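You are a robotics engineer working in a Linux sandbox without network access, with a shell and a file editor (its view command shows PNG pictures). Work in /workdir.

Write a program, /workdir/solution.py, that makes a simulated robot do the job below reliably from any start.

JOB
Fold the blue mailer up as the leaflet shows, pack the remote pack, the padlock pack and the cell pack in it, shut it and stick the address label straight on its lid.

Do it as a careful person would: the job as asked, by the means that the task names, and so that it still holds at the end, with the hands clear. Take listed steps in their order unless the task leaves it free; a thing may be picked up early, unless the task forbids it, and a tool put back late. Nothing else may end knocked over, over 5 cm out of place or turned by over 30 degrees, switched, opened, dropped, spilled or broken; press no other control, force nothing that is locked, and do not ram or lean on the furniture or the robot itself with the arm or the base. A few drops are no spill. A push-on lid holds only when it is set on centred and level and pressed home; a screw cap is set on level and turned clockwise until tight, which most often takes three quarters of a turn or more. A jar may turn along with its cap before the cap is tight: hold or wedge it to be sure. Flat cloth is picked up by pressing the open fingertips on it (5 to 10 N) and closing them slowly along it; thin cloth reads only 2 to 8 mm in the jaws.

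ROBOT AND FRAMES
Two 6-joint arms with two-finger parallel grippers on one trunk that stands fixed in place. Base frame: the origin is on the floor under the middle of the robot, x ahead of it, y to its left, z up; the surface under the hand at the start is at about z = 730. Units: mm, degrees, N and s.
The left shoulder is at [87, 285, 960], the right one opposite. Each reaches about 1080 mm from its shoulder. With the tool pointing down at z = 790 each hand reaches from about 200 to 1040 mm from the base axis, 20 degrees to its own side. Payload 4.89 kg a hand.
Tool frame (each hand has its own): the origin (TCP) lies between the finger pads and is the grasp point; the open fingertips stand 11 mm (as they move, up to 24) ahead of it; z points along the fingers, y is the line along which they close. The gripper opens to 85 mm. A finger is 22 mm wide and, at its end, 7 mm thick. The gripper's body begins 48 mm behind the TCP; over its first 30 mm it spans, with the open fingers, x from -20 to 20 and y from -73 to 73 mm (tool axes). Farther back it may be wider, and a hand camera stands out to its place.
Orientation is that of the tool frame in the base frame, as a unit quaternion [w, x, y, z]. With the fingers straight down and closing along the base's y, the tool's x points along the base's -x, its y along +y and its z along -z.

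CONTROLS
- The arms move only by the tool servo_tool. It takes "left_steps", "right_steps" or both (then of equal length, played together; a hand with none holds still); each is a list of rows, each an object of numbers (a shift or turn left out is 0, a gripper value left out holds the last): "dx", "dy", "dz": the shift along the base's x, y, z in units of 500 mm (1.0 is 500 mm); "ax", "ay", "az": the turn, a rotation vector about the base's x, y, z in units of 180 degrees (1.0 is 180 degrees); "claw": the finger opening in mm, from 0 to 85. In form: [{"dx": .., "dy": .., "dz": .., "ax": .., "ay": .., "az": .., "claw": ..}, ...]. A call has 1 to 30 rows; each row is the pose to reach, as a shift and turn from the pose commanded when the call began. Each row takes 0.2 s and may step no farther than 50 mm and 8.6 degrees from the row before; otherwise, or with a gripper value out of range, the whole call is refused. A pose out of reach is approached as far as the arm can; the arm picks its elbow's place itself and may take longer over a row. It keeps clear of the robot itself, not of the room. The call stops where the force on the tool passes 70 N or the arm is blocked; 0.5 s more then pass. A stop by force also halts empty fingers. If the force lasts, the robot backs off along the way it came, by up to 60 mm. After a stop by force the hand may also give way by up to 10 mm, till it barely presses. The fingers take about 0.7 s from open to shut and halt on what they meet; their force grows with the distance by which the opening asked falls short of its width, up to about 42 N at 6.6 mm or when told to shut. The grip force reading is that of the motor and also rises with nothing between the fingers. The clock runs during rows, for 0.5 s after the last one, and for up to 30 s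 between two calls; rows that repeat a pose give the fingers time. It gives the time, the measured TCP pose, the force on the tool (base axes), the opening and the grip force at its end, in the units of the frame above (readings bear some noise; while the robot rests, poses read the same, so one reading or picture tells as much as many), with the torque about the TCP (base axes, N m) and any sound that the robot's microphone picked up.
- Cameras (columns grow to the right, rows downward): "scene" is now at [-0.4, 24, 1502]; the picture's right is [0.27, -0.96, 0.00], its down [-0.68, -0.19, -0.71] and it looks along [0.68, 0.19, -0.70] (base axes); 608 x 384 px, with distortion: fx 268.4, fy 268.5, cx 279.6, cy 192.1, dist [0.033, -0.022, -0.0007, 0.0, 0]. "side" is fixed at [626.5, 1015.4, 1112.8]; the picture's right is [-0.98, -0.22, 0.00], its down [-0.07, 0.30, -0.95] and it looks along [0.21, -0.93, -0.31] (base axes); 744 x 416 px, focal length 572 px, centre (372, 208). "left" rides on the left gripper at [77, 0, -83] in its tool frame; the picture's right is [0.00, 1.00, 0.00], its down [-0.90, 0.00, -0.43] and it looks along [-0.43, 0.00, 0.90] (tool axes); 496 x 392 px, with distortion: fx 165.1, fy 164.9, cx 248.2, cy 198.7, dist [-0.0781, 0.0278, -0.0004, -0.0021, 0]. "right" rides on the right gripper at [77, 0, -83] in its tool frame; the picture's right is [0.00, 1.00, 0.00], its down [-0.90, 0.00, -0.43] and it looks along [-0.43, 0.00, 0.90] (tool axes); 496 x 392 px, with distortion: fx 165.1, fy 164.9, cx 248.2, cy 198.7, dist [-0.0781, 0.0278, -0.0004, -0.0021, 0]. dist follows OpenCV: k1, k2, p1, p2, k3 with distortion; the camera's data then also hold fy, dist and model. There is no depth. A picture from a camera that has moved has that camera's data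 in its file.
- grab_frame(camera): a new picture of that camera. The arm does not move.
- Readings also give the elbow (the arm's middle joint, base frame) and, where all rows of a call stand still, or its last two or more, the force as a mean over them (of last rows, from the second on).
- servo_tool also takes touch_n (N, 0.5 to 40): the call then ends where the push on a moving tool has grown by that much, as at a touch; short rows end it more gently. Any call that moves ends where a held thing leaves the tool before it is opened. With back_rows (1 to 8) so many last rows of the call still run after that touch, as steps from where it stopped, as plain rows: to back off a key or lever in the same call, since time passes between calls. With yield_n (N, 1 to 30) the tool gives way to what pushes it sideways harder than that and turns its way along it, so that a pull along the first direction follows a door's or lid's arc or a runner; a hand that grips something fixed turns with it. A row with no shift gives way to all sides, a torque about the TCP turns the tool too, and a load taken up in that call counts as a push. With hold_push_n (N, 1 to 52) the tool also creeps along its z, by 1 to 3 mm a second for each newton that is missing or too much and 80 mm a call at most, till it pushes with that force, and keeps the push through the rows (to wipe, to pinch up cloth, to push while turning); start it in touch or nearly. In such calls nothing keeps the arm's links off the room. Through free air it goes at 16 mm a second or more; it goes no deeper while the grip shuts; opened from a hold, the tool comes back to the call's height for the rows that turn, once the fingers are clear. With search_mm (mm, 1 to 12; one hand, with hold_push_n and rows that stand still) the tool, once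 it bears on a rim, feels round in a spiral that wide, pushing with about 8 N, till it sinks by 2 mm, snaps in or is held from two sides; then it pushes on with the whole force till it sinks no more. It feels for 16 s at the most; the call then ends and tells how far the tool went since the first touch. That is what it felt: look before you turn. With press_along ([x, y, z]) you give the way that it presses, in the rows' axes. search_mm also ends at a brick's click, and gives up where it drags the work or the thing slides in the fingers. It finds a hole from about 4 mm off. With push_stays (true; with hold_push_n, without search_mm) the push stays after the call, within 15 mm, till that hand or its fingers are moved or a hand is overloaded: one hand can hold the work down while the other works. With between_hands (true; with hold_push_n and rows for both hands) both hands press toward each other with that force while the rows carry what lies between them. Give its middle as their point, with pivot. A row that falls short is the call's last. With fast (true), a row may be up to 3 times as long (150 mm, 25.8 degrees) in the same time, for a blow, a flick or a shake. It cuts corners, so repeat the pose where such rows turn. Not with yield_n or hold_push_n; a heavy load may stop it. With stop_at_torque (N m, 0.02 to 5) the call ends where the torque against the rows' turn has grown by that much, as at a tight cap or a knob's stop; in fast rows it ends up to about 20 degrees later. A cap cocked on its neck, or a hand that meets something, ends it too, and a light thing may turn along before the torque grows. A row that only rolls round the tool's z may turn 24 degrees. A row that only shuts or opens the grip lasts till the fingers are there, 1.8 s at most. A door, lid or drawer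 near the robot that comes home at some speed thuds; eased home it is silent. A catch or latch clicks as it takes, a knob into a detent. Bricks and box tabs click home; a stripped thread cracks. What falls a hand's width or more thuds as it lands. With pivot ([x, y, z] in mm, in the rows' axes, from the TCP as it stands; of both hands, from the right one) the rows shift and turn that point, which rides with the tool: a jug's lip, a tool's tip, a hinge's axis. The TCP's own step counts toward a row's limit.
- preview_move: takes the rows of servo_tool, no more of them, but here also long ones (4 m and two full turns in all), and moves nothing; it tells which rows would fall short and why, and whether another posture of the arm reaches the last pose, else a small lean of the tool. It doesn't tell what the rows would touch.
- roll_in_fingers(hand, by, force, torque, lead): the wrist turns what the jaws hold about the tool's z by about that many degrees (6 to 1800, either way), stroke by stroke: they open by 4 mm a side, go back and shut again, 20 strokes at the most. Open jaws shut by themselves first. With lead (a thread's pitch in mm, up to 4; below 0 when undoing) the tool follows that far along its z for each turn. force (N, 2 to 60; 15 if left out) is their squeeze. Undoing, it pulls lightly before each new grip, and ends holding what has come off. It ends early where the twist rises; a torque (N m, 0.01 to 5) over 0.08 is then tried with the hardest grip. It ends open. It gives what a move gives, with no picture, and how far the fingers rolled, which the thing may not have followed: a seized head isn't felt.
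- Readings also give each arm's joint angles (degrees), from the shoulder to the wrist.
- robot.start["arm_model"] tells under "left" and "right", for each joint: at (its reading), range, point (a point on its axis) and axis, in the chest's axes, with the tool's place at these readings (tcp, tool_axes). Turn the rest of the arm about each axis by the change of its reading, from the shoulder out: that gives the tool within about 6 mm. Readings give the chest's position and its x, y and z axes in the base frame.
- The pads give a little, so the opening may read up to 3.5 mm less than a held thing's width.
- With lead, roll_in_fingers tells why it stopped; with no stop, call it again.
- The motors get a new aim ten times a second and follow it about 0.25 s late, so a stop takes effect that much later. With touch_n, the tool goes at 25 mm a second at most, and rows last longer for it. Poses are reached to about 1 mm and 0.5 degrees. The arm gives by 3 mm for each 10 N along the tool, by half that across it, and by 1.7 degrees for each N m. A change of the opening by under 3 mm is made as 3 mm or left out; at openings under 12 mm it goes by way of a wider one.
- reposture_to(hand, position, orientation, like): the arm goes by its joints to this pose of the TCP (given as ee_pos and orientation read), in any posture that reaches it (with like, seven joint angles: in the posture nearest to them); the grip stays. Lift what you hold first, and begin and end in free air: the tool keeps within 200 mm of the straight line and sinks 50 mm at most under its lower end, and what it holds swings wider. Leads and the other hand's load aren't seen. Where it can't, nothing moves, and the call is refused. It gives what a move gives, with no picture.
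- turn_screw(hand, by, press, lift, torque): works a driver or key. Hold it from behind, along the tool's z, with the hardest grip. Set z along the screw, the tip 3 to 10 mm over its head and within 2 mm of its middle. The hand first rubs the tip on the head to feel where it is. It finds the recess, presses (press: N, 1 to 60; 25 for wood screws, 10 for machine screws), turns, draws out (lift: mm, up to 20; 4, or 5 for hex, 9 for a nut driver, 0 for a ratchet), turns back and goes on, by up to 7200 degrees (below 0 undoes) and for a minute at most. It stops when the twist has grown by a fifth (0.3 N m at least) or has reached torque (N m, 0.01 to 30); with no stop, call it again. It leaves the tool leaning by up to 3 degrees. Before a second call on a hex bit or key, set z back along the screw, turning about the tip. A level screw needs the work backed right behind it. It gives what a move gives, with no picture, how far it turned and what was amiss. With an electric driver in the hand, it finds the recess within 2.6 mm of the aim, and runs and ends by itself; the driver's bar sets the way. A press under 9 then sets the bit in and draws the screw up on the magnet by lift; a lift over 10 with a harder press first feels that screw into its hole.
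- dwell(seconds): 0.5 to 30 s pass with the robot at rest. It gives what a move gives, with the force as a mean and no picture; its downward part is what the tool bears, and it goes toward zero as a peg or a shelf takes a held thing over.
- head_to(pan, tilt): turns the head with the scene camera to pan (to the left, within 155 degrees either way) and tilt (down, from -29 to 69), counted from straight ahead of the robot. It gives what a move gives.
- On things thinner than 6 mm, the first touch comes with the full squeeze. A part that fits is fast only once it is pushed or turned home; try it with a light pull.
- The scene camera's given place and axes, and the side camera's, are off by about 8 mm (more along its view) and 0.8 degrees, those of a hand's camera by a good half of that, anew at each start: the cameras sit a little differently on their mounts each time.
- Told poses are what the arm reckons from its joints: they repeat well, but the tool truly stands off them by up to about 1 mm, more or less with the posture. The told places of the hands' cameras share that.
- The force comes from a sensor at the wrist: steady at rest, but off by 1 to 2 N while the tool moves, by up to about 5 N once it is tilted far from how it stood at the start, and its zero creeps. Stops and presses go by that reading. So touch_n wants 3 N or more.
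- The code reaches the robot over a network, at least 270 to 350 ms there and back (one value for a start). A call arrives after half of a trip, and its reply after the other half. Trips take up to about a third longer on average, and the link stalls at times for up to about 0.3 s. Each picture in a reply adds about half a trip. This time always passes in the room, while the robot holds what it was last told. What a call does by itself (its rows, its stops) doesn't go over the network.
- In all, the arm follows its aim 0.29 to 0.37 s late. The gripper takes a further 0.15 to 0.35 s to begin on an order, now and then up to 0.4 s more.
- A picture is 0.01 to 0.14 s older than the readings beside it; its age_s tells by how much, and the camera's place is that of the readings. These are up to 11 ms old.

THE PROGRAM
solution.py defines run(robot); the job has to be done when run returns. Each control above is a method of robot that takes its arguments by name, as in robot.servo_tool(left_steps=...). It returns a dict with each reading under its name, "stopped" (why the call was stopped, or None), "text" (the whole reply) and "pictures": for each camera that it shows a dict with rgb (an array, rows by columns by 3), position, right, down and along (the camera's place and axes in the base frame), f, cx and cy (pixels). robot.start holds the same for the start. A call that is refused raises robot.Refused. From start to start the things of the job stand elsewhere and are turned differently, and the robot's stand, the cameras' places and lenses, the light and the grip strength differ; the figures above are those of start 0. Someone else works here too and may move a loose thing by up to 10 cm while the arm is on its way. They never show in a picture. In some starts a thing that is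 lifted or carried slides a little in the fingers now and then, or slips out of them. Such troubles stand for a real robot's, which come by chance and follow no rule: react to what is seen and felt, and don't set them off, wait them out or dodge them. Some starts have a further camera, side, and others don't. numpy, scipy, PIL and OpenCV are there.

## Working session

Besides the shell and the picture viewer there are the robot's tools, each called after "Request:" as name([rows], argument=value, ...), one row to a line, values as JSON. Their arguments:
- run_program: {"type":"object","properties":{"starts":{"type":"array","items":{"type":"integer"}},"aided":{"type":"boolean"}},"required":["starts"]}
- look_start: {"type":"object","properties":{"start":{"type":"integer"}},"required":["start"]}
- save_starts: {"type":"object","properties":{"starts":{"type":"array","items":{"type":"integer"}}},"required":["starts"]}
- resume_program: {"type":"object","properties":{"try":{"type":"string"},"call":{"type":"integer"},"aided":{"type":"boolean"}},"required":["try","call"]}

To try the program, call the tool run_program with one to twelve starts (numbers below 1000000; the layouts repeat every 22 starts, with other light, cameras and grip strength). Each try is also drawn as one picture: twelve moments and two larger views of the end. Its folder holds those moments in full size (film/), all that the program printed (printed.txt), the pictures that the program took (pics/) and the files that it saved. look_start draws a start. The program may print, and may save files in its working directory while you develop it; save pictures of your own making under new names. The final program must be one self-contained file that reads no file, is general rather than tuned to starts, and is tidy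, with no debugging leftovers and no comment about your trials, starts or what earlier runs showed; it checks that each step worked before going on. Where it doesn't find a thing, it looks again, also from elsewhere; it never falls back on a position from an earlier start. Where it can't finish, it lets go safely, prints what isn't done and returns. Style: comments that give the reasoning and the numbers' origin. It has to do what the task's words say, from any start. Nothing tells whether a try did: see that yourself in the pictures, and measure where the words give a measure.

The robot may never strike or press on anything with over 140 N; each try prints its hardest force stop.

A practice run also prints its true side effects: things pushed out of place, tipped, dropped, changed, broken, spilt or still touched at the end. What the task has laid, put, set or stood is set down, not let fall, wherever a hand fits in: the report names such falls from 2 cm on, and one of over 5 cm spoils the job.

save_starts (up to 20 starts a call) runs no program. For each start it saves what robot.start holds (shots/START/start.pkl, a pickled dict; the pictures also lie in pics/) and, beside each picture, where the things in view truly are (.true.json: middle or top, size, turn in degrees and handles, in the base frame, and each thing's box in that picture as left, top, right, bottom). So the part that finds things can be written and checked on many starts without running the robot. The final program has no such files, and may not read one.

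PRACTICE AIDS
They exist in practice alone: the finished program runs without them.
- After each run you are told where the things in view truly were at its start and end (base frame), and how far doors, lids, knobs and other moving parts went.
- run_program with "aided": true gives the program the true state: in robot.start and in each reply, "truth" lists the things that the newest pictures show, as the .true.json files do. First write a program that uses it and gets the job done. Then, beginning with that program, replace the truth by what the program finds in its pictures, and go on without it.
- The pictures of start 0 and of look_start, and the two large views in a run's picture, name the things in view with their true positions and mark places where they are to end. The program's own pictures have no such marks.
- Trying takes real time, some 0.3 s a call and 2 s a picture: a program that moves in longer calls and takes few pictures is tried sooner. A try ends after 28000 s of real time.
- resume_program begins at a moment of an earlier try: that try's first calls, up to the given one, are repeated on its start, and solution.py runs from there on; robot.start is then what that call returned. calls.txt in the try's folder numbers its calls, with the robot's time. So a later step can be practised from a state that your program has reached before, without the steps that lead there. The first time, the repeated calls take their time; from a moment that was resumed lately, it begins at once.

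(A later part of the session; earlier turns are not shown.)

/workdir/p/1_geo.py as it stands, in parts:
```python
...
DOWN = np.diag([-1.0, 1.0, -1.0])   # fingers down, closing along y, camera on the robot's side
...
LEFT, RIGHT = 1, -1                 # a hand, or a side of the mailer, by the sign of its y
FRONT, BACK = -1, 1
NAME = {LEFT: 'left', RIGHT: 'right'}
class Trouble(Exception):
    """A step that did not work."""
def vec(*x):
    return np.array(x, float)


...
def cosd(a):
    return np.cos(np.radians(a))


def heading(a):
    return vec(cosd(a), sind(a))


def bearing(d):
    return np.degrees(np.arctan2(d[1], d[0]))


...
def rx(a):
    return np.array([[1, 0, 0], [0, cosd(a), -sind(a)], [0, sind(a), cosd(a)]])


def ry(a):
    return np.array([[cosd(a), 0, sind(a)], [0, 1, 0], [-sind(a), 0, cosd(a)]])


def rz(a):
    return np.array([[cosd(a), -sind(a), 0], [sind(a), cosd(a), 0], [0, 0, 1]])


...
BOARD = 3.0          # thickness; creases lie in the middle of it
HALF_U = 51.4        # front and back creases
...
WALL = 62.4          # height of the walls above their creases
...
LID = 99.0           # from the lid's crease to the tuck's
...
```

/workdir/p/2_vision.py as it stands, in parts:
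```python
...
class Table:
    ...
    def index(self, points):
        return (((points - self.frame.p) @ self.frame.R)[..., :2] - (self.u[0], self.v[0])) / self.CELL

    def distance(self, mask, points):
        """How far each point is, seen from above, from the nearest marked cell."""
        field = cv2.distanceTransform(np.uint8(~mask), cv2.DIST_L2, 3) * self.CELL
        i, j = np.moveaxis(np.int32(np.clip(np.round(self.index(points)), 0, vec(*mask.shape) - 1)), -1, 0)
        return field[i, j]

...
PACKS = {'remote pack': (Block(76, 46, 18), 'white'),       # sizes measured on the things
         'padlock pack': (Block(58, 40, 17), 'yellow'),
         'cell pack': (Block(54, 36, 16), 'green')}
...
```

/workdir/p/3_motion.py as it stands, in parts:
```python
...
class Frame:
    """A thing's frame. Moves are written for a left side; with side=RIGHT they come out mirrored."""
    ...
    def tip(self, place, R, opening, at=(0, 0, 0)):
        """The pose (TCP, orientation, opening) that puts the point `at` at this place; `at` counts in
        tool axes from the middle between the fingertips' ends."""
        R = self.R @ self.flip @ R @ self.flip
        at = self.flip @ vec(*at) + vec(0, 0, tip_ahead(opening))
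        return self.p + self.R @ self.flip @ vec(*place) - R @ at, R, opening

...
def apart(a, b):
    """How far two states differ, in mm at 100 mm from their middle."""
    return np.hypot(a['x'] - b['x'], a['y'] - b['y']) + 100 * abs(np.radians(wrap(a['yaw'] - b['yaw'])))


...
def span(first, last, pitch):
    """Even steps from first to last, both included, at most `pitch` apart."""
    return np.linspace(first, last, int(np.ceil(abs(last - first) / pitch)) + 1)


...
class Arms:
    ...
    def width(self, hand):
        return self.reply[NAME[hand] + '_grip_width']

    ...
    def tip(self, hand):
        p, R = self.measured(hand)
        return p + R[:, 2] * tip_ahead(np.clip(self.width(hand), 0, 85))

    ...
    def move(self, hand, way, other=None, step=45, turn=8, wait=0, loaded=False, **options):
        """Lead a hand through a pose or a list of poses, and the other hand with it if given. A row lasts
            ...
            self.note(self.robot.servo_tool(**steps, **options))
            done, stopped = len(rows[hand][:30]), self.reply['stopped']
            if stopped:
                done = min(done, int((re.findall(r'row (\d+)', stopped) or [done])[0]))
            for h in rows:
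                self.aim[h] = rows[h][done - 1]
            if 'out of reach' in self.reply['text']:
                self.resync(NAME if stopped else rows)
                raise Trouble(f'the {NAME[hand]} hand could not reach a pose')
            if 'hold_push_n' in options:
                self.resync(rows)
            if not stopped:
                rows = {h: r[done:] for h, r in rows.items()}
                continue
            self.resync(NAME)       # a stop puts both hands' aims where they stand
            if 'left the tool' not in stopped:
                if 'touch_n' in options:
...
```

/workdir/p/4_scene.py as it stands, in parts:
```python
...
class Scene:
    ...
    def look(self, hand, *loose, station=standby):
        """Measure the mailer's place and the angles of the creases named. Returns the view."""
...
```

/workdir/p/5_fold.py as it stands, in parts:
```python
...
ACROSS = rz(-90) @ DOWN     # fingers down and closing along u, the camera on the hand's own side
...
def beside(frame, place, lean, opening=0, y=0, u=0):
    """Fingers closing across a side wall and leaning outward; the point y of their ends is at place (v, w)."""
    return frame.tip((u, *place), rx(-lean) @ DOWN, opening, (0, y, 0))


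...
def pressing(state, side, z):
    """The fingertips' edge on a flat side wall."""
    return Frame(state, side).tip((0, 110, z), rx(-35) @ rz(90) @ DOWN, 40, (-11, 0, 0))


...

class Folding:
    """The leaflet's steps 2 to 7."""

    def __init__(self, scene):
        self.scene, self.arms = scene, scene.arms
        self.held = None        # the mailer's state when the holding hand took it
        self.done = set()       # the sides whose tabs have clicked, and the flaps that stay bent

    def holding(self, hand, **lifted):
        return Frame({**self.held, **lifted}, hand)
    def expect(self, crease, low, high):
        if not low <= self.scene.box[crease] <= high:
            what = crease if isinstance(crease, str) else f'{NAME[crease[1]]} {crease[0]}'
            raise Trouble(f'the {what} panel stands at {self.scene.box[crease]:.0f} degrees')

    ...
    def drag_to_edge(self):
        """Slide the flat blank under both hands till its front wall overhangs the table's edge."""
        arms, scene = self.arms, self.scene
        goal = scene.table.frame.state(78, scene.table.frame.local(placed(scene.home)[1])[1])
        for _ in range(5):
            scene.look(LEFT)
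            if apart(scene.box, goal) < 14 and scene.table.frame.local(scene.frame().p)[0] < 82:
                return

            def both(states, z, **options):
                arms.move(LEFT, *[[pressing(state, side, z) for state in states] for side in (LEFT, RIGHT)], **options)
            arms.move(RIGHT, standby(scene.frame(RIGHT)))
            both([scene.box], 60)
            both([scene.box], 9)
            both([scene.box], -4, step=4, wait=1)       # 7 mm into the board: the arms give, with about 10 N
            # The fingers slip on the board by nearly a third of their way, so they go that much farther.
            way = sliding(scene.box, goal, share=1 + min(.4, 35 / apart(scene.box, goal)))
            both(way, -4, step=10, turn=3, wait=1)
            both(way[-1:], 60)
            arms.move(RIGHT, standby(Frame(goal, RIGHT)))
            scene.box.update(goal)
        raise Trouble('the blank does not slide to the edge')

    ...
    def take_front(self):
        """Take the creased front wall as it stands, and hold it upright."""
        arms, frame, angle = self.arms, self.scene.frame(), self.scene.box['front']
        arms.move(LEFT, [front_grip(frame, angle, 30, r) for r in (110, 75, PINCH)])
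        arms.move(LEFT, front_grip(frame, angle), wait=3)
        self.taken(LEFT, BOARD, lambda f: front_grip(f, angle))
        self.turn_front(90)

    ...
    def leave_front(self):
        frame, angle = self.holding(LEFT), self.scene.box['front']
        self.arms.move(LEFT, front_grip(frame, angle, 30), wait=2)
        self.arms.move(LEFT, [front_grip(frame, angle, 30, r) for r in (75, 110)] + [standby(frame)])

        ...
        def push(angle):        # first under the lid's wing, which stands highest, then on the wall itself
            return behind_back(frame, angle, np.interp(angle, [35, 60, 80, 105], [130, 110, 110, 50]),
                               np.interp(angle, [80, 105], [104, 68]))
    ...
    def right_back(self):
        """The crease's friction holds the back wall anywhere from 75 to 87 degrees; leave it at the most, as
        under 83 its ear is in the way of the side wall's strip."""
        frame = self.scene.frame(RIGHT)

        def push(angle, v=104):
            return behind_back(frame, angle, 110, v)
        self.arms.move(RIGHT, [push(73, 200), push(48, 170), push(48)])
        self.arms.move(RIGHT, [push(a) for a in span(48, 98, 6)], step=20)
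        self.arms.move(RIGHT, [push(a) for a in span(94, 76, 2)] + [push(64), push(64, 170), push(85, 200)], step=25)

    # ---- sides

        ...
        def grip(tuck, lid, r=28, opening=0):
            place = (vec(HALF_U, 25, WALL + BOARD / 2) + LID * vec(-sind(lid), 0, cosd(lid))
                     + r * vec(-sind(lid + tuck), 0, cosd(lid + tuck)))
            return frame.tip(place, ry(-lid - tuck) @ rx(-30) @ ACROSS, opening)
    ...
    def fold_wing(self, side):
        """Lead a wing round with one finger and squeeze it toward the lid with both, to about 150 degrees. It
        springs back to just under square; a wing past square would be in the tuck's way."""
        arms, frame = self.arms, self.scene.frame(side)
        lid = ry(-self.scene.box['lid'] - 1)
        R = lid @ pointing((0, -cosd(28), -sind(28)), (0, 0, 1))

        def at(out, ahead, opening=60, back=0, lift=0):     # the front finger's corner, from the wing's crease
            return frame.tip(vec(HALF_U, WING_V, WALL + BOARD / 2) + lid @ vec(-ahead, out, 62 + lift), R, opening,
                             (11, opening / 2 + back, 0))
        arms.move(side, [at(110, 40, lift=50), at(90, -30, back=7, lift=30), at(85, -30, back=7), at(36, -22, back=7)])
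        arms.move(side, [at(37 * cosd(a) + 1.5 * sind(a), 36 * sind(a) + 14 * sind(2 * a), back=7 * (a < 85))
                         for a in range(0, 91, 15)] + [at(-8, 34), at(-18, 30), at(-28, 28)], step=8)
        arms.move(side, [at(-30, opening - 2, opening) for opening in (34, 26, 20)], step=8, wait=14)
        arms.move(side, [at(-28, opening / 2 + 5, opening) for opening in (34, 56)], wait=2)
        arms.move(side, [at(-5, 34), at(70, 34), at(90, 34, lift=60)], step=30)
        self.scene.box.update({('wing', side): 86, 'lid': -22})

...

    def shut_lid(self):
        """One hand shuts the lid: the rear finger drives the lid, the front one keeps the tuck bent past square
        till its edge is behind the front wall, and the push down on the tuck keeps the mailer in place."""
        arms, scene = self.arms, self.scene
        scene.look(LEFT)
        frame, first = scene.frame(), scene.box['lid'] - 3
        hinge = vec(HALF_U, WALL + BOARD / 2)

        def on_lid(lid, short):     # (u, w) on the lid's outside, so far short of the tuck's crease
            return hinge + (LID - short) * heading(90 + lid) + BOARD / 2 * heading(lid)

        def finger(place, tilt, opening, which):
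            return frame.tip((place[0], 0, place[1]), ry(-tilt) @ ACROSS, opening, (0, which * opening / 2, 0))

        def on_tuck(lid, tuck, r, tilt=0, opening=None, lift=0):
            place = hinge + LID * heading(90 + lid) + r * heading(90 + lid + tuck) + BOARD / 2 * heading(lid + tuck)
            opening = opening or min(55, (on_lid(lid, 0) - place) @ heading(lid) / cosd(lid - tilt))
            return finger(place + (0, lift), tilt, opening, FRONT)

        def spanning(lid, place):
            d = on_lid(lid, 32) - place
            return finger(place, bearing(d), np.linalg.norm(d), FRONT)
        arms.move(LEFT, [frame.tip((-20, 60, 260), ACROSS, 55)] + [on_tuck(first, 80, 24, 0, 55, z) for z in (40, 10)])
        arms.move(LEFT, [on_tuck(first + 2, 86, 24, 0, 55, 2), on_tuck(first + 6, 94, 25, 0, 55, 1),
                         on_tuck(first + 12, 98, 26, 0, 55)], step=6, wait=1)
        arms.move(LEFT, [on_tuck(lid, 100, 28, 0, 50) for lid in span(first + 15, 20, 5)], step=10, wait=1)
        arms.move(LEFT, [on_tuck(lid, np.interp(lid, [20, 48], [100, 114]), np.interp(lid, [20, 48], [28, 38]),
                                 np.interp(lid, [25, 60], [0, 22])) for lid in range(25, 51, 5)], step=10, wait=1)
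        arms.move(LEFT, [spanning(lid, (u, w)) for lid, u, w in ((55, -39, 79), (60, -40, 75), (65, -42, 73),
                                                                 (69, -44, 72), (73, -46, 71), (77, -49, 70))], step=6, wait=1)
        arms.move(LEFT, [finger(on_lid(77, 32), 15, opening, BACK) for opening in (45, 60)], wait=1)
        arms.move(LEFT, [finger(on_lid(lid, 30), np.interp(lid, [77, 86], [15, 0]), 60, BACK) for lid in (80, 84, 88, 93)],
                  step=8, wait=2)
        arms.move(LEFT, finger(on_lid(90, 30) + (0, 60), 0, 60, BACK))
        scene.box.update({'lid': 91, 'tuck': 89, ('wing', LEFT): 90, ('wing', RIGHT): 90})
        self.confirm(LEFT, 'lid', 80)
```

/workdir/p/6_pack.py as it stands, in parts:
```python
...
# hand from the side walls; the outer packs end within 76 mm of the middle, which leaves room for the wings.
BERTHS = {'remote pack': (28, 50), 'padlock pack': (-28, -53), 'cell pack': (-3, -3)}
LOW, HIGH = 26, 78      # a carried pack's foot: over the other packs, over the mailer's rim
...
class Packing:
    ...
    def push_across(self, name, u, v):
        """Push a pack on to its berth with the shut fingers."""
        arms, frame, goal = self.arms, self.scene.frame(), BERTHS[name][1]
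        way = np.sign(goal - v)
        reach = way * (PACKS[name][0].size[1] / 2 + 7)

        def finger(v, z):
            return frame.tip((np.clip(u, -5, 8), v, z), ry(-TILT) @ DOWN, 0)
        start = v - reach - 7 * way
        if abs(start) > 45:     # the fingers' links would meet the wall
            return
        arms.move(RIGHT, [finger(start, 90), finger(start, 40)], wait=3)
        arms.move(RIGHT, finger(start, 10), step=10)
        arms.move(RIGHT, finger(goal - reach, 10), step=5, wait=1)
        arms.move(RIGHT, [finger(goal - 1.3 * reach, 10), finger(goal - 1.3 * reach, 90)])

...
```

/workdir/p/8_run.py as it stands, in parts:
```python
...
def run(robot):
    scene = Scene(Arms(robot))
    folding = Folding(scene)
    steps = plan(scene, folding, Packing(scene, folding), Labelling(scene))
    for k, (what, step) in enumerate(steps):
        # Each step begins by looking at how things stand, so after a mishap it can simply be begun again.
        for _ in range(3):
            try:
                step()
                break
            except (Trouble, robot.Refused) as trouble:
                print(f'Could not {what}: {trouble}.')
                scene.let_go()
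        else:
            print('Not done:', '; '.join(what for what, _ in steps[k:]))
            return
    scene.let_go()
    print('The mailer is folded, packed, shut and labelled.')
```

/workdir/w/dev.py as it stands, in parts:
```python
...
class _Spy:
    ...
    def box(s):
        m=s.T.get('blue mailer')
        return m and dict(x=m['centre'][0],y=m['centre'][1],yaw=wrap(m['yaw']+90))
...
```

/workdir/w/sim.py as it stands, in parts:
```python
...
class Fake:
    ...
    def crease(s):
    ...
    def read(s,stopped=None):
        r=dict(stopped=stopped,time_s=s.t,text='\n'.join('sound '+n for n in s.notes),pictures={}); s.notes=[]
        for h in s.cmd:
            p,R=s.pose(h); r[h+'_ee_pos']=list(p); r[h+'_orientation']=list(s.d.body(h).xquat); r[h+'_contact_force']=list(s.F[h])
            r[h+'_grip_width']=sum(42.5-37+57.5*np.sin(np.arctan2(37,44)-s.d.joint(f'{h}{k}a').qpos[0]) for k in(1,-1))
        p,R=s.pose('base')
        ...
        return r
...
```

```bash
cd /workdir; cat w/v5.py; cat w/v4.py; sed -n 1,200p w/sim.py | grep -n "wing" | head
```

```text
exec(open('/workdir/w/vt.py').read())
I=[]
for a in sys.argv[1:]:
    r,n=a.split(':'); 
    f=pics(r)[int(n)] if n.isdigit() else sorted(glob.glob(f'/workdir/runs/{r}/film/*'))[int(n[1:])]
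    im=cv2.imread(f); im=cv2.resize(im,None,fx=480/im.shape[0],fy=480/im.shape[0],interpolation=cv2.INTER_CUBIC); cv2.putText(im,a,(5,20),0,.6,(0,255,0),2); I.append(im)
sheet(I,2 if len(I)<=4 else 3)
exec(open('/workdir/w/vt.py').read())
I=[]; C={}
for a in sys.argv[1:]:
    r,n=a.split(':'); n=int(n); L=C.setdefault(r,None) or looks(r); C[r]=L
    v,st,loose,tr=L[n]
    if 0<abs(st.get('lid',0))<12: st['lid']=0
    t={**st,**{k:x for k,x in tr.items() if k in loose or k in 'x y yaw lid back'.split()}}
    g,sh=Scene.measure(st,v,blueness(v),loose); print(a,fs({k:st[k] for k in('x','y','yaw')}),'|',fs({k:tr[k] for k in('x','y','yaw','lid','back')}))
    im=boxcrop(v,t,3,200,150); cv2.putText(im,a+' true',(5,20),0,.7,(0,255,0),2); I.append(im)
    rgb=v.rgb; v.rgb=np.repeat(np.clip(blueness(v),0,1)[...,None]*255,3,2); I.append(boxcrop(v,t,3,200,150,[(MAILER,g)])); v.rgb=rgb
sheet(I,2 if len(I)<5 else 4)
34:    wings=sides(lambda s,n:body(f'{n} lid wing',(0,s*81.8),f'{s} 0 0',93,[(a,s*b) for a,b in[(2,0),(5,14),(14,29),(28,43),(46.5,53.5),(76,53.5),(95,0)]],rgb='.5 .4 .7 1'))
36:    back=body('back wall',(51.4,0),'0 -1 0',180,rect(0,62.4,-89.8,89.8),ear(1,'back')+body('lid',(62.4,0),'0 -1 0',164,rect(0,100.5,-81.8,81.8),wings+tuck,'.35 .5 .8 1'))
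```

```bash
cd /workdir; sed -n '/^== 5/,$p' runs/036_start1/log.txt | w/fl | head -60; echo; sed -n '/^== 2/,$p' runs/036_start16/log.txt | w/fl | head -12
```

```text
== 5 pack the remote pack after call 254 t=469
#255 view_from1 L(-55,185,204)w85
  look#256 0.78 err(0.9,-1.8,-0.5)
#258 travel6 R(-52,-356,76)w60
  see#259 rem 0.81 err(-0.2,-0.7,-0.7)
  see#259 rem 0.81 err(-0.2,-0.7,-0.7)
#260 picked5 R(-52,-356,75)w60
#261 picked6 R(-43,-356,7)w60
#262 picked10 R(-43,-356,7)w46
#263 carry1 R(-43,-356,33)w46 rem(-42,-355,35,1,0)
#264 carry1 R(4,-165,33)w46 rem(5,-165,35,0,0)
#265 view_from1 L(-55,185,204)w85
  look#266 0.77 err(0.8,-1.8,-0.4)
#267 carry1 R(5,28,85)w46 Rw=58 M(-3,157,2,7,0) rem(5,29,87,0,0)
#268 set_down3 R(6,29,60)w46 STOP:in row 9 : touch 
#269 carry1 R(5,-186,19)w46 rem(5,-185,21,0,0)
#270 set_down3 R(5,-186,7)w46 rem(6,-185,9,0,0)
#271 set_down6 R(5,-186,6)w53
#272 set_down7 R(5,-186,36)w53
EXC Trouble('the remote pack caught on the way into the mailer') @ put_in:1588 < stow:1618 < <lambda>:1772
#273 let_go14 L(-54,185,204)w85
#274 let_go14 L(-112,264,260)w85
#275 let_go14 R(4,-186,41)w73
#276 let_go14 R(-11,-185,110)w73
#277 let_go14 R(-11,-199,156)w73
#278 let_go14 R(-130,-667,260)w85
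== 5 pack the remote pack after call 278 t=518
#279 view_from1 L(-55,185,206)w85
  look#280 0.00 err(8.9,-154.1,-6.5)
  look#280b 0.14 err(121.3,-128.1,32.8)
#281 view_from1 L(-69,205,245)w85
  look#282 0.00 err(9.5,-154.4,-6.0)
  look#282b 0.23 err(7.7,-55.6,0.4)
#283 view_from1 L(-81,225,285)w85
  look#284 0.00 err(-1.2,-156.8,-7.4)
  look#284b 0.18 err(143.0,-81.8,6.1)
#285 view_from1 L(-95,245,325)w85
  look#286 0.00 err(-1.2,-156.8,-7.4)
  look#286b 0.82 err(2.2,-1.0,-0.2)
EXC Trouble('the mailer does not look as it should') @ look:792 < bring_home:1171 < stow:1610 < <lambda>:1772
#287 let_go14 L(-82,100,325)w85 M(-2,1,1,0,0)
#288 let_go14 L(-97,122,260)w85
#289 let_go14 R(-232,-799,260)w85
#290 let_go14 R(-232,-799,260)w85
== 5 pack the remote pack after call 290 t=534
#291 view_from1 L(-55,184,206)w85
  look#292 0.81 err(1.0,-1.1,-0.2)
  look#292b 0.81 err(1.0,-1.1,-0.2)
#293 take_wall2 R(-6,-90,33)w36
#294 take_wall3 R(-5,-89,32)w10
#295 taken5 R(-34,-242,32)w10 M(-20,-153,2,-6,0)
#296 leave_wall1 R(-4,-90,33)w36 Ri=98 M(-1,1,1,0,0)
#297 leave_wall2 R(-55,-184,206)w85 Rw=51
#298 view_from1 L(-55,185,205)w85
  look#299 0.79 err(1.2,-1.4,-0.5)
  look#299b 0.79 err(1.2,-1.4,-0.5)
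#300 stow7 R(5,-169,130)w85
#301 view_from1 R(5,-15,110)w85 lid=5 Rw=55 M(14,112,1,2,0)
  see#302 rem 0.33 err(75.0,223.1,12.6)
#303 stow9 R(6,-170,131)w85

== 2 raise the back and front walls after call 135 t=177
#136 view_from1 L(-56,185,206)w85
  look#137 0.98 err(0.3,1.4,0.0)
#138 drag_to_edge11 R(-55,-184,205)w85 FR(-2,-5,2)
#139 drag_to_edge12 L(-9,114,88)w41 R(-12,-118,93)w40 FR(-3,-4,1) |right hand out of reach, approached as far as the arm can: row 10 (row 10: joint 3 at its end (1 is at the shoulder); short by 7.0 mm and 4.0 degrees)
EXC Trouble('the left hand could not reach a pose') @ move:640 < both:892 < drag_to_edge:894 < raise_ends:960
#140 let_go14 L(-9,116,91)w61 FR(-3,-4,2)
#141 let_go14 L(-13,156,148)w61 FR(-3,-4,1)
#142 let_go14 L(-13,189,154)w61 FR(-3,-4,1)
#143 let_go14 L(-88,227,260)w85 FR(-3,-4,1)
#144 let_go14 R(-12,-120,95)w60 FR(-3,-4,1)
#145 let_go14 R(-17,-160,153)w60
```

```bash
cd /workdir; grep -nE "Rw=|lid=|Lw=" runs/036_start1/log.txt | w/fl | head -20; ls runs/036_start1/pics | tr '\n' ' ' | tail -c 700; python w/v5.py 036_start1:256 036_start1:266 036_start1:292 036_start1:299
```

```text
83:#139 swing_bottom15 L(92,34,145)w3 FL(0,-4,5) front=8 back=95 lid=5 M(71,3,58,0,100)
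84:#140 swing_bottom16 L(-47,35,109)w3 FL(4,-2,-5) FR(-2,-2,4) front=12 back=34 lid=7 M(16,4,44,1,41)
90:#145 overbend_back9 R(167,-105,63)w0 lid=4 M(0,2,3,0,2)
97:#152 overbend_back16 FL(-6,0,-6) FR(7,-3,8) back=148 Rbe=-28 lid=2
99:#154 view_from1 R(-55,-184,205)w85 back=86 lid=4 Lbe=-12
131:#185 right_back8 FL(1,0,5) R(50,-105,113)w0 back=93 lid=7 Ro=39 Rw=6
132:#186 right_back9 FL(1,1,5) R(74,-200,111)w0 back=87 Rw=2
133:#187 fold_right26 FL(1,-2,6) R(0,-203,37)w0 lid=5
146:#200 roll_side23 FL(3,-2,5) R(0,-90,85)w30 lid=2
147:#201 right_back7 FL(2,-3,6) R(136,-105,74)w0 Rw=-1
148:#202 right_back8 FL(1,-1,6) R(49,-105,113)w0 FR(3,-4,0) back=91 lid=8 Rw=7 M(-1,1,2,0,1)
149:#203 right_back9 FL(2,-1,5) R(74,-201,111)w0 lid=5 Rw=1
152:#206 press_side4 FL(3,4,5) R(0,-88,74)w0 FR(-2,-3,3) front=89 Rw=98 M(1,4,1,2,0)
153:#207 press_side6 FL(5,1,4) R(1,-86,68)w0 FR(-8,-4,16) lid=13
154:#208 press_side9 FL(2,1,4) R(0,-88,91)w0 lid=1
155:#209 leave_front2 L(-52,35,44)w30 back=88 lid=3 Rw=55 M(2,34,1,3,0)
217:#267 carry1 R(5,28,85)w46 Rw=58 M(-3,157,2,7,0) rem(5,29,87,0,0)
218:#268 set_down3 R(6,29,60)w46 STOP:in row 9 : touch 
256:#297 leave_wall2 R(-55,-184,206)w85 Rw=51
261:#301 view_from1 R(5,-15,110)w85 lid=5 Rw=55 M(14,112,1,2,0)
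ng 173_right.json 173_right.png 186_right.json 186_right.png 193_right.json 193_right.png 195_right.json 195_right.png 201_right.json 201_right.png 210_right.json 210_right.png 218_right.json 218_right.png 250_right.json 250_right.png 253_left.json 253_left.png 258_left.json 258_left.png 267_left.json 267_left.png 296_left.json 296_left.png 298_left.json 298_left.png 301_right.json 301_right.png 309_left.json 309_left.png 324_left.json 324_left.png 326_left.json 326_left.png 328_left.json 328_left.png 330_left.json 330_left.png 337_left.json 337_left.png 344_left.json 344_left.png 347_right.json 347_right.png 352_right.json 352_right.png 359_left.json 359_left.png 361_left.json 361_left.png 
```

View /workdir/w/m.jpg

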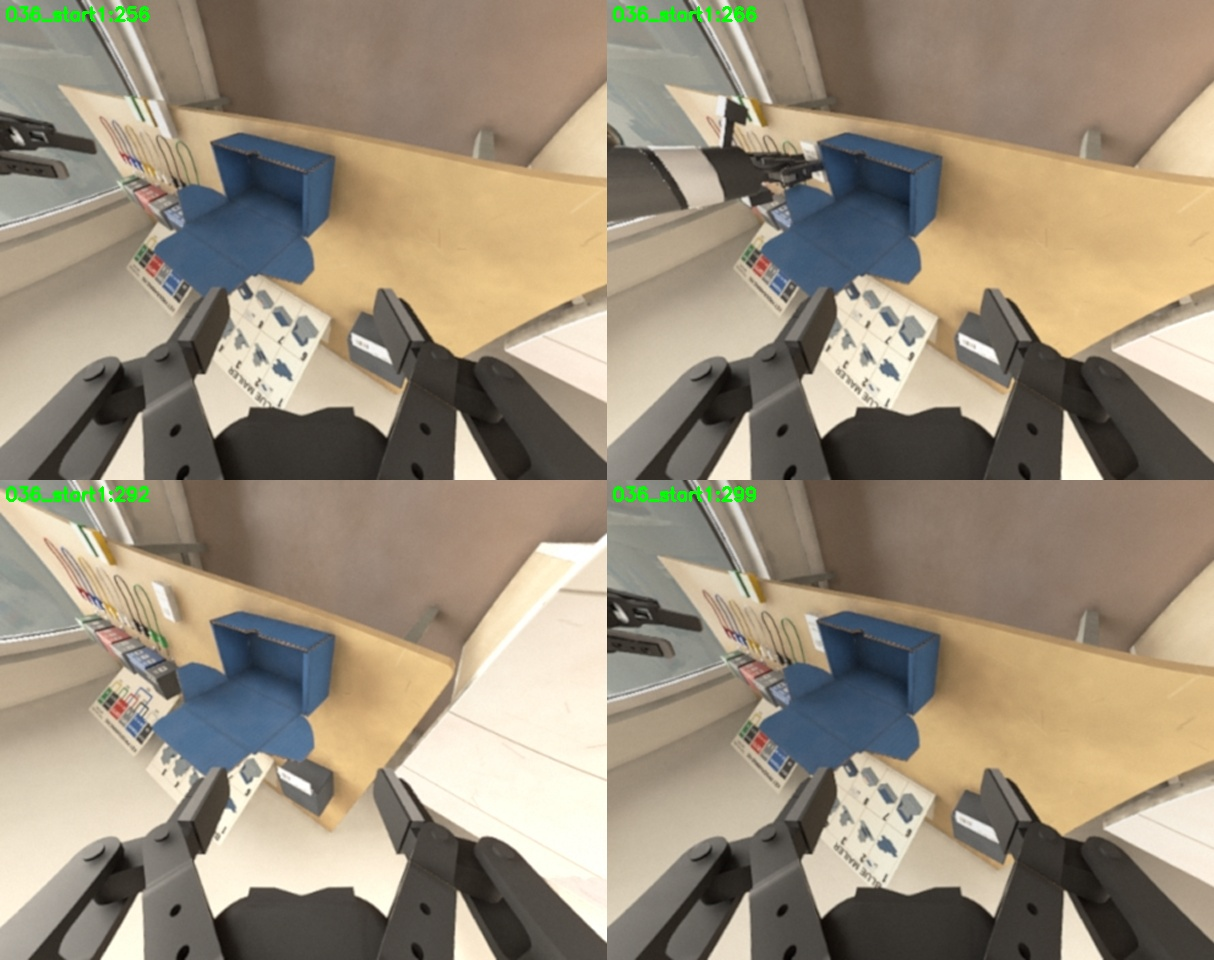

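```bash
cd /workdir; for s in 4 13; do echo "--- $s"; grep -B7 -A1 "^EXC.*\(slipped\|not in the\)" runs/036_start$s/log.txt | w/fl | cut -c1-150; done; echo --- 5;  sed -n '/^== 5/,/^== 6/p' runs/036_start5/log.txt | grep -v let_go | w/fl | cut -c1-150 | head -52
```

```text
--- 4
#34 travel6 R(-80,-217,75)w60
  see#35 rem 0.99 err(-1.1,-0.1,0.2)
  see#35 rem 0.99 err(-1.1,-0.1,0.2)
#36 picked5 R(-81,-217,75)w60
#37 picked6 R(-80,-208,6)w60 rem(-85,-267,9,82,0)
#38 picked10 R(-79,-208,6)w43
#39 carry1 R(-79,-208,31)w43
EXC Trouble('the remote pack is not in the right hand') @ carry:1521 < picked:1503 < __enter__:141 < park:1539
#40 let_go14 L(-116,175,260)w85
--- 13
  see#58 pad 0.80 err(1.4,-0.7,-0.4)
  see#58 pad 0.80 err(1.4,-0.7,-0.4)
#59 picked5 R(52,-250,75)w54
#60 picked6 R(61,-252,6)w54
#61 picked10 R(61,-253,6)w39
#62 carry1 R(61,-253,32)w39 pad(60,-252,35,-16,0)
#63 carry1 R(-44,-288,32)w37 STOP:in row 5 : the held thing left the tool pad(21,-268,8,-16,0)
EXC Trouble('something slipped out of the right hand') @ move:652 < carry:1519 < park:1540 < make_room:1557
#64 let_go14 L(-102,270,260)w85
--
  see#152 rem 0.90 err(1.2,-1.5,-0.5)
  see#152 rem 0.90 err(1.2,-1.5,-0.5)
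#153 picked5 R(-69,-265,76)w60
#154 picked6 R(-59,-266,6)w60
#155 picked10 R(-59,-266,7)w46 rem(-60,-266,9,-10,0)
#156 carry1 R(-59,-266,32)w46 rem(-59,-266,35,-10,0)
#157 carry1 R(-138,-341,33)w43 STOP:in row 5 : the held thing left the tool rem(-88,-293,9,-11,0)
EXC Trouble('something slipped out of the right hand') @ move:652 < carry:1519 < park:1540 < make_room:1557
#158 let_go14 L(-102,269,260)w83
--- 5
== 5 pack the remote pack after call 237 t=440
#238 view_from1 L(-55,185,205)w85
  look#239 0.77 err(2.6,-1.8,0.4)
#241 travel6 R(-71,-354,75)w60
  see#242 rem 1.00 err(-1.2,-0.5,-0.6)
  see#242 rem 1.00 err(-1.2,-0.5,-0.6)
#243 picked5 R(-70,-354,75)w60
#244 picked6 R(-61,-354,6)w60
#245 picked10 R(-61,-355,6)w46 rem(-61,-355,11,1,0)
#246 carry1 R(-61,-355,32)w46 rem(-62,-355,37,1,0)
#247 carry1 R(-26,-255,31)w43 STOP:in row 5 : the held thing left the tool rem(-49,-324,11,-2,3)
EXC Trouble('something slipped out of the right hand') @ move:652 < carry:1519 < put_in:1582 < stow:1618
== 5 pack the remote pack after call 253 t=471
#254 view_from1 L(-55,185,205)w85
  look#255 0.80 err(2.3,-1.8,0.4)
#257 travel6 R(-71,-354,76)w60
  see#258 rem 0.71 err(7.9,-0.3,0.2)
  see#258 rem 0.71 err(8.0,-0.2,0.3)
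#260 travel6 R(-50,-323,76)w60
  see#261 rem 0.78 err(2.0,-0.2,0.4)
  see#261 rem 0.78 err(2.0,-0.2,0.4)
#262 picked5 R(-56,-324,75)w60
#263 picked6 R(-47,-323,11)w60 STOP:in row 15 : touch 
EXC Trouble('the fingers came down on something beside the remote pack') @ picked:1499 < __enter__:141 < put_in:1581 < stow:1618
== 5 pack the remote pack after call 269 t=500
#270 view_from1 L(-55,185,205)w85
  look#271 0.80 err(2.5,-1.8,0.4)
#276 travel6 L(-72,268,260)w85
#277 travel6 R(-47,-333,75)w85
  see#278 rem 0.87 err(-1.2,0.5,1.1)
  see#278 rem 0.89 err(-1.2,0.5,1.1)
#279 picked5 R(-51,-334,75)w85
#280 picked6 R(-51,-324,6)w85
#281 picked10 R(-50,-324,7)w76 rem(-50,-324,13,-2,3)
#282 carry1 R(-50,-324,33)w76 rem(-50,-324,39,-2,3)
#283 carry1 R(-61,-523,19)w76 rem(-61,-523,25,90,3)
#284 set_down3 R(-61,-523,5)w76 rem(-61,-523,11,90,3)
#285 set_down6 R(-61,-523,8)w83 rem(-60,-523,9,90,0)
#286 set_down7 R(-60,-522,35)w83
#287 travel6 R(-102,-663,259)w83
#289 travel6 R(-61,-532,75)w60
  see#290 rem 0.99 err(-1.3,-1.2,-0.5)
  see#290 rem 0.99 err(-1.3,-1.2,-0.5)
#291 picked5 R(-61,-534,75)w60
#292 picked6 R(-61,-525,6)w60
#293 picked10 R(-61,-525,6)w46
#294 carry1 R(-61,-525,32)w46 rem(-62,-523,35,90,0)
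#295 carry1 R(4,-165,31)w46 rem(6,-165,34,1,0)
#296 view_from1 L(-55,185,205)w85
  look#297 0.75 err(2.5,-2.1,0.6)
#298 carry1 R(4,28,84)w46 rem(6,27,87,0,0)
#299 set_down3 R(5,28,9)w46 STOP:in row 20 : touch 
```

```bash
cd /workdir; sed -n '/^== 10/,$p' runs/036_start3/log.txt | grep -v let_go | w/fl | cut -c1-170; for s in 4 5 8 13 14; do echo "$s: $(sed -n '/^== 10/,$p' runs/036_start$s/log.txt | grep -E 'look|see' | cut -c3-45 | tr '\n' '|')"; done
```

```text
== 10 lay the label on the lid after call 386 t=738
#387 lay4 L(-72,264,261)w85 M(-1,1,1,0,0)
#388 view_from1 L(88,235,260)w85
#390 view_from1 L(193,253,140)w85
  see#391 add 1.00 err(0.7,0.4,0.4)
#392 take3 L(183,254,80)w30
#393 take4 L(209,251,77)w30
#394 take5 L(208,252,74)w4
#395 take6 L(209,251,130)w0 lab(222,249,121,-6,35)
#396 view_from1 R(-9,-10,146)w85
  look#397 0.84 err(0.6,-0.5,0.4)
#398 lay10 R(-55,-184,204)w85
#399 hold_over7 L(-6,0,101)w0 lab(7,-1,91,1,35)
#400 view_from1 R(56,10,156)w85
#402 lay18 R(18,-80,131)w0
#403 lay19 L(-7,3,102)w0 lab(5,3,92,1,35)
#404 lay20 L(-7,3,88)w0 lab(5,3,78,1,35)
#405 lay23 L(-11,3,80)w1 lab(4,2,74,1,24)
#406 lay24 R(19,-20,72)w0 FR(0,-1,11)
#407 lay25 R(20,-21,72)w0 FR(1,1,6)
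#408 lay26 L(-10,3,79)w13 FR(-1,1,5) lab(5,-1,81,-8,27)
#409 lay27 L(-50,3,79)w13 FR(-1,0,6) lab(0,2,67,-1,7)
#410 lay28 L(-56,185,206)w85 lab(0,2,65,-1,4)
#411 lay29 R(17,-20,97)w0
#412 view_from1 R(-11,-10,142)w85
  look#413 0.82 err(0.4,-0.4,0.3)
  see#413 add 0.70 err(-2.4,-0.9,-0.4)
== 11 press the label down after call 413 t=800
#414 view_from1 R(-11,-10,141)w85
  look#415 0.83 err(0.3,-0.4,0.3)
  see#415 add 0.90 err(-2.0,-1.1,-0.3)
#416 press9 R(-3,0,67)w0 M(0,4,1,0,0) rem(9,58,12,-1,0) pad(8,-54,11,4,0) cell(7,0,11,0,0) lab(1,4,64,-2,3)
#417 press10 R(-2,1,64)w0 FR(-2,-1,7)
#418 press11 R(-2,0,81)w0
#419 press9 R(8,-32,66)w0
#420 press10 R(8,-31,65)w0 FR(-1,-1,6)
#421 press11 R(8,-31,82)w0
#422 press9 R(-12,-31,68)w0
#423 press10 R(-12,-30,64)w0 FR(-2,-1,6)
#424 press11 R(-12,-32,82)w0
#425 press9 R(-11,33,67)w0
#426 press10 R(-9,33,64)w0 FR(-2,-3,6) rem(10,60,12,-1,0) cell(8,2,11,0,0) lab(2,6,64,-2,3)
#427 press11 R(-10,33,83)w0
#428 press9 R(9,32,67)w0
#429 press10 R(10,33,65)w0 FR(-2,-1,7)
#430 press11 R(10,32,80)w0
#431 view_from1 R(-10,-10,141)w85
  look#432 0.83 err(1.5,-0.6,0.0)
  look#432b 0.83 err(1.5,-0.6,0.0)
  see#432 add 0.76 err(-1.1,-1.3,0.2)
== end call 438 t=848
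4: see#454 add 1.00 err(-1.2,0.0,1.0)|look#460 0.89 err(0.6,1.2,0.2)|look#476 0.88 err(-0.4,0.4,0.2)|see#476 add 1.00 err(-1.7,1.1,0.3)|look#478 0.88 err(-0.3,0.4,0.2)|see#478 add 1.00 err(-1.6,1.1,0.3)|look#495 0.87 err(0.5,1.0,-0.1)|look#495b 0.87 err(0.5,1.0,-0.1)|see#495 add 1.00 err(-1.9,0.8,-0.1)|
5: see#411 add 1.00 err(-0.4,-0.5,-0.6)|look#417 0.78 err(-0.2,-0.7,-0.1)|look#433 0.80 err(0.2,0.3,-0.1)|see#433 add 1.00 err(-1.4,0.6,0.2)|look#435 0.84 err(0.1,0.4,-0.1)|see#435 add 1.00 err(-1.5,0.6,0.1)|look#452 0.83 err(-0.0,-0.3,-0.1)|see#452 add 1.00 err(-1.8,-0.1,0.0)|
8: see#357 add 1.00 err(-0.1,-0.2,-0.5)|look#363 0.81 err(1.7,-1.1,-0.0)|look#379 0.91 err(0.8,-0.7,0.1)|see#379 add 1.00 err(-0.4,-0.8,0.2)|look#381 0.88 err(1.0,-0.8,0.1)|see#381 add 1.00 err(-0.3,-1.0,0.2)|look#398 0.84 err(1.7,-1.1,-0.1)|look#398b 0.84 err(1.6,-1.1,-0.1)|see#398 add 0.99 err(-0.6,-0.8,0.2)|
13: see#472 add 1.00 err(-0.6,-0.0,-0.2)|look#478 0.90 err(1.6,-0.6,0.6)|look#494 0.90 err(2.0,-0.9,0.4)|see#494 add 0.92 err(-1.2,-1.2,0.2)|look#496 0.89 err(2.1,-0.9,0.4)|see#496 add 0.97 err(-1.1,-1.2,0.0)|look#513 0.88 err(1.7,-0.9,-0.0)|look#513b 0.88 err(1.7,-0.9,-0.0)|see#513 add 1.00 err(-1.2,-1.1,-0.4)|
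14: see#399 add 1.00 err(-0.9,0.2,0.4)|look#405 0.90 err(-0.2,-0.7,-0.1)|look#421 0.91 err(-0.2,-0.6,-0.1)|see#421 add 0.93 err(-2.2,0.2,0.0)|look#423 0.91 err(-0.2,-0.7,-0.1)|see#423 add 0.96 err(-2.1,0.0,-0.0)|look#440 0.86 err(-0.4,-0.3,-0.2)|see#440 add 0.97 err(-2.1,-0.4,-0.3)|
```

```bash
cd /workdir
python - <<'E'
import re
def sub(f,a,b,n=1):
    s=open(f).read(); assert s.count(a)>=1,(f,a); assert n!=1 or s.count(a)==1,(f,a,s.count(a)); open(f,'w').write(s.replace(a,b))
F='p/5_fold.py'
sub(F,'''    """The fingertips' edge on a flat side wall."""
    return Frame(state, side).tip((0, 110, z), rx(-35) @ rz(90) @ DOWN, 40, (-11, 0, 0))''',
'''    """The fingertips' edge on a flat side wall. The right arm is nearly stretched, so it leans toward its shoulder."""
    v, turn = (110, 0) if side == LEFT else (135, 30)
    return Frame(state, side).tip((0, v, z), rz(turn) @ rx(-35) @ rz(90) @ DOWN, 40, (-11, 0, 0))''')
sub(F,'''        self.arms.move(RIGHT, [push(a) for a in span(94, 76, 2)] + [push(64), push(64, 170), push(85, 200)], step=25)
''','''        self.arms.move(RIGHT, [push(a) for a in span(94, 76, 2)] + [push(64), push(64, 170), push(85, 200)], step=25)
        self.arms.move(RIGHT, beside(frame, (195, 100), 35))        # round the wing's end
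''')
sub(F,'''        """Lead a wing round with one finger and squeeze it toward the lid with both, to about 150 degrees. It
        springs back to just under square; a wing past square would be in the tuck's way."""''',
'''        """Lead a wing round with one finger and squeeze it toward the lid with both, to 160 degrees, from where it
        springs back to square. Under 88 degrees it would land on the side wall."""''')
sub(F,'''        arms.move(side, [at(-30, opening - 2, opening) for opening in (34, 26, 20)], step=8, wait=14)
        arms.move(side, [at(-28, opening / 2 + 5, opening) for opening in (34, 56)], wait=2)
        arms.move(side, [at(-5, 34), at(70, 34), at(90, 34, lift=60)], step=30)
        self.scene.box.update({('wing', side): 86, 'lid': -22})''',
'''        arms.move(side, [at(-30, 32, 34), at(-34, 24, 26), at(-42, 24, 26)], step=8, wait=2)
        arms.move(side, at(-42, 16, 18), wait=16)
        arms.move(side, [at(-34, 22, 34), at(-28, 33, 56)], wait=2)
        arms.move(side, [at(-5, 34), at(70, 34), at(90, 34, lift=60)], step=30)
        self.scene.box.update({('wing', side): 90, 'lid': -22})''')
s=open(F).read(); i=s.index('    def shut_lid(self):')
s=s[:i]+'''    def shut_lid(self):
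        scene = self.scene
        scene.look(LEFT, 'lid')
        if scene.box['lid'] < 15 and apart(scene.box, scene.home) > 15:
            self.take_front()
            self.leave_front()
            scene.look(LEFT, 'lid')
        if scene.box['lid'] < 65:
            self.lead_lid()
        frame = scene.frame()
        self.arms.move(LEFT, [on_lid(frame, lid, np.interp(lid, [77, 86], [15, 0])) for lid in (77, 80, 84, 88, 93)],
                       step=8, wait=2)
        self.arms.move(LEFT, on_lid(frame, 90, 0, lift=60))
        scene.box.update(lid=91, tuck=89)
        scene.look(LEFT, 'lid')
        self.expect('lid', 85, 100)

    def lead_lid(self):
        """The rear finger drives the lid and the front one keeps the tuck bent past square, till its edge is behind
        the front wall. The push down on the tuck keeps the mailer in place."""
        arms, scene = self.arms, self.scene
        frame, first, before = scene.frame(), scene.box['lid'] - 3, dict(scene.box)

        def on_tuck(lid, tuck, r, tilt=0, opening=None, lift=0):
            place = lid_point(lid, 0, 0) + r * heading(90 + lid + tuck) + BOARD / 2 * heading(lid + tuck)
            opening = opening or min(55, (lid_point(lid, 0) - place) @ heading(lid) / cosd(lid - tilt))
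            return one_finger(frame, place + (0, lift), tilt, opening, FRONT)

        def spanning(lid, place):
            d = lid_point(lid, 32) - place
            return one_finger(frame, place, bearing(d), np.linalg.norm(d), FRONT)
        arms.move(LEFT, [frame.tip((-20, 60, 260), ACROSS, 55)] + [on_tuck(first, 80, 24, 0, 55, z) for z in (40, 10)])
        arms.move(LEFT, [on_tuck(first + 2, 86, 24, 0, 55, 2), on_tuck(first + 6, 94, 25, 0, 55, 1),
                         on_tuck(first + 12, 98, 26, 0, 55)], step=6, wait=1)
        arms.move(LEFT, [on_tuck(lid, 100, 28, 0, 50) for lid in span(first + 15, 20, 5)], step=10, wait=1)
        arms.move(LEFT, [on_tuck(lid, np.interp(lid, [20, 48], [100, 114]), np.interp(lid, [20, 48], [28, 38]),
                                 np.interp(lid, [25, 60], [0, 22])) for lid in range(25, 51, 5)], step=10, wait=1)
        # With a wing caught on its wall the lid stays at 25 degrees, and going on would pull the mailer off the table.
        scene.box.update(lid=45, tuck=115)
        scene.look(RIGHT, 'lid')
        scene.box['tuck'] = 80
        if scene.box['lid'] < 35 or apart(scene.box, before) > 15:
            arms.grip(LEFT, 85)
            raise Trouble('a wing has caught on its wall')
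        arms.move(LEFT, [spanning(lid, (u, w)) for lid, u, w in ((55, -39, 79), (60, -40, 75), (65, -42, 73),
                                                                 (69, -44, 72), (73, -46, 71), (77, -49, 70))],
                  step=6, wait=1)
        arms.move(LEFT, [on_lid(frame, 77, 15, opening) for opening in (45, 60)], wait=1)
'''
s=s.replace('''class Folding:
''','''def lid_point(lid, short, out=BOARD / 2):
    """(u, w) of a point on the lid's outside, so far short of the tuck's crease."""
    return vec(HALF_U, WALL + BOARD / 2) + (LID - short) * heading(90 + lid) + out * heading(lid)


def one_finger(frame, place, tilt, opening, which):
    """The end of the FRONT or BACK finger at (u, w), in the middle of the mailer's width."""
    return frame.tip((place[0], 0, place[1]), ry(-tilt) @ ACROSS, opening, (0, which * opening / 2, 0))


def on_lid(frame, lid, tilt, opening=60, lift=0):
    return one_finger(frame, lid_point(lid, 31) + (0, lift), tilt, opening, BACK)


class Folding:
''')
open(F,'w').write(s)
sub(F,'''        self.arms.move(LEFT, [on_lid(frame, lid, np.interp''','''        self.arms.move(LEFT, [on_lid(frame, lid, np.interp''')
P='p/6_pack.py'
sub(P,'''        reach = way * (PACKS[name][0].size[1] / 2 + 7)
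''','''        reach = way * (PACKS[name][0].size[1] / 2 + 11)     # a finger is 11 mm thick at the height of a pack's top
''')
sub(P,"start = v - reach - 7 * way","start = v - reach - 4 * way")
sub(P,"'remote pack': (28, 50), 'padlock pack': (-28, -53)","'remote pack': (28, 50), 'padlock pack': (-28, -52)")
sub('p/3_motion.py',"raise Trouble(f'the {NAME[hand]} hand could not reach a pose')","raise Trouble('a pose was out of reach')")
sub('p/2_vision.py',"field = cv2.distanceTransform(np.uint8(~mask), cv2.DIST_L2, 3) * self.CELL","field = np.minimum(cv2.distanceTransform(np.uint8(~mask), cv2.DIST_L2, 3), 1000) * self.CELL")
sub('p/8_run.py',"for _ in range(3):","for _ in range(5):")
E
grep -n "def look" -A22 p/4_scene.py | head -5; cat w/v8.py; cat w/vt.py
```

```text
104:    def look(self, hand, *loose, station=standby):
105-        """Measure the mailer's place and the angles of the creases named. Returns the view."""
106-        rise = 0
107-        for _ in range(4):
108-            view = self.view_from(hand, station(self.frame(hand), rise))
exec(open('/workdir/w/vt.py').read())
from multiprocessing import Pool
def one(r):
    out=[r]
    for n,(v,st,loose,tr) in sorted(looks(r).items()):
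        if not tr or 'back' not in st: continue
        if 0<abs(st.get('lid',0))<12: st['lid']=0
        if st.get('lid',0)<-10: st['lid']=-22
        if st['back']<95 and tuple(loose)==('back','lid'): loose=('back',)
        if apart(st,tr)>25: st.update({k:tr[k]+2 for k in('x','y','yaw')})
        g,sh=Scene.measure(st,v,blueness(v),loose)
        e=np.array([g['x']-tr['x'],g['y']-tr['y'],g['yaw']-tr['yaw']])
        d=[(k,g[k],tr.get(k,-99)) for k in loose if abs(g[k]-tr.get(k,-99))>6]
        ALL=np.abs(e).max()>1.8 or sh<.5 or d
        out.append(f"{n}:{sh:.2f}"+(" (%.1f,%.1f,%.1f)"%tuple(e)+''.join(f" {k if isinstance(k,str) else k[0]}={a:.0f}/{b:.0f}" for k,a,b in d) if ALL else ''))
    return ' | '.join(out)
with Pool(4) as p: print('\n'.join(p.map(one,sys.argv[1:])))
import sys,json,glob,time; import numpy as np,cv2
np.set_printoptions(precision=2,suppress=True,linewidth=200)
for f in sorted(glob.glob('/workdir/p/[0-9]*.py')): exec(open(f).read())
def pic(f):
    c=json.load(open(f.replace('.png','.json'))); c['rgb']=cv2.imread(f)[:,:,::-1].copy(); return c
def truth(n):
    T={}
    for f in glob.glob(f'/workdir/shots/{n%22}/pics/*.true.json'):
        d=json.load(open(f)); d=d if isinstance(d,list) else d['things']
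        for t in d: T[t['name']]=t
    return T
def overlay(view,things,k=2):
    im=cv2.resize(np.uint8(view.rgb)[:,:,::-1],None,fx=k,fy=k,interpolation=cv2.INTER_CUBIC)
    for shape,state in things:
        i,xy,n=view.silhouette(shape.faces(state))
        for p in xy: cv2.circle(im,(int((p[0]+.5)*k),int((p[1]+.5)*k)),1,(0,0,255),-1)
    return im
def sheet(I,cols,f='/workdir/w/m.jpg'):
    h=max(i.shape[0] for i in I); w=max(i.shape[1] for i in I)
    I=[cv2.copyMakeBorder(i,0,h-i.shape[0],0,w-i.shape[1],0) for i in I]; I=I+[I[0]*0]*(-len(I)%cols)
    cv2.imwrite(f,np.vstack([np.hstack(I[i:i+cols]) for i in range(0,len(I),cols)]))
fs=lambda s:' '.join(f'{k if isinstance(k,str) else k[0]+"LR"[k[1]<0]}={v:.1f}' for k,v in s.items())
import pickle
def survey(n):
    V,T=pickle.load(open(f'/workdir/runs/030_start{n}/views.pk','rb')); M={'left':np.zeros(6),'right':np.zeros(6)}
    return [(t,View(c,p,M[c])) for t,c,p in V],T,M
SV=(3,7,10,11,14,17,19,21)

def crop(v,shape,st,k=4,r=45):
    c=v.project(placed(st)[1]+(0,0,8)); im=overlay(v,[(shape,st)],k); return cv2.getRectSubPix(im,(2*r*k,int(1.5*r*k)),tuple(map(float,(c+.5)*k)))

def pics(run):
    calls=[int(l.split()[0]) for l in open(f'/workdir/runs/{run}/calls.txt') if 'grab_frame' in l]
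    F=sorted((f for f in glob.glob(f'/workdir/runs/{run}/pics/*.png') if not f.split('/')[-1].startswith('000')),key=lambda f:int(f.split('/')[-1].split('_')[0]))
    return dict(zip(calls[::-1],F[::-1]))
def looks(run):
    P=pics(run); out={}
    for f in sorted(glob.glob(f'/workdir/runs/{run}/look*.pk')):
        n=int(re.findall(r'(\d+)\.pk',f)[0]); state,cam,mount,loose,tr=pickle.load(open(f,'rb')); out[n]=(View(cam,pic(P[n]),mount),state,loose,tr)
    return out
def boxcrop(v,st,k=3,w=210,h=170,things=None):
    xy=v.project(v.rim_points(MAILER.faces(st))); c=(xy.min(0)+xy.max(0))/2
    return cv2.getRectSubPix(overlay(v,things if things is not None else [(MAILER,st)],k),(w*k,h*k),tuple(map(float,(c+.5)*k)))
def table_of(run):
    D,n,T,A=pickle.load(open(f'/workdir/runs/{run}/state1.pk','rb')); t=D[0]['table']; tb=Table.__new__(Table); tb.__dict__.update(t); tb.frame=Frame(t['frame']); return tb
def sees(run):
    P=pics(run); out={}
    for f in sorted(glob.glob(f'/workdir/runs/{run}/see*.pk')):
        n=int(re.findall(r'(\d+)\.pk',f)[0]); name,state,cam,mount,radius,tr=pickle.load(open(f,'rb')); out[n]=(name,View(cam,pic(P[n]),mount),state,radius,tr)
    return out
```

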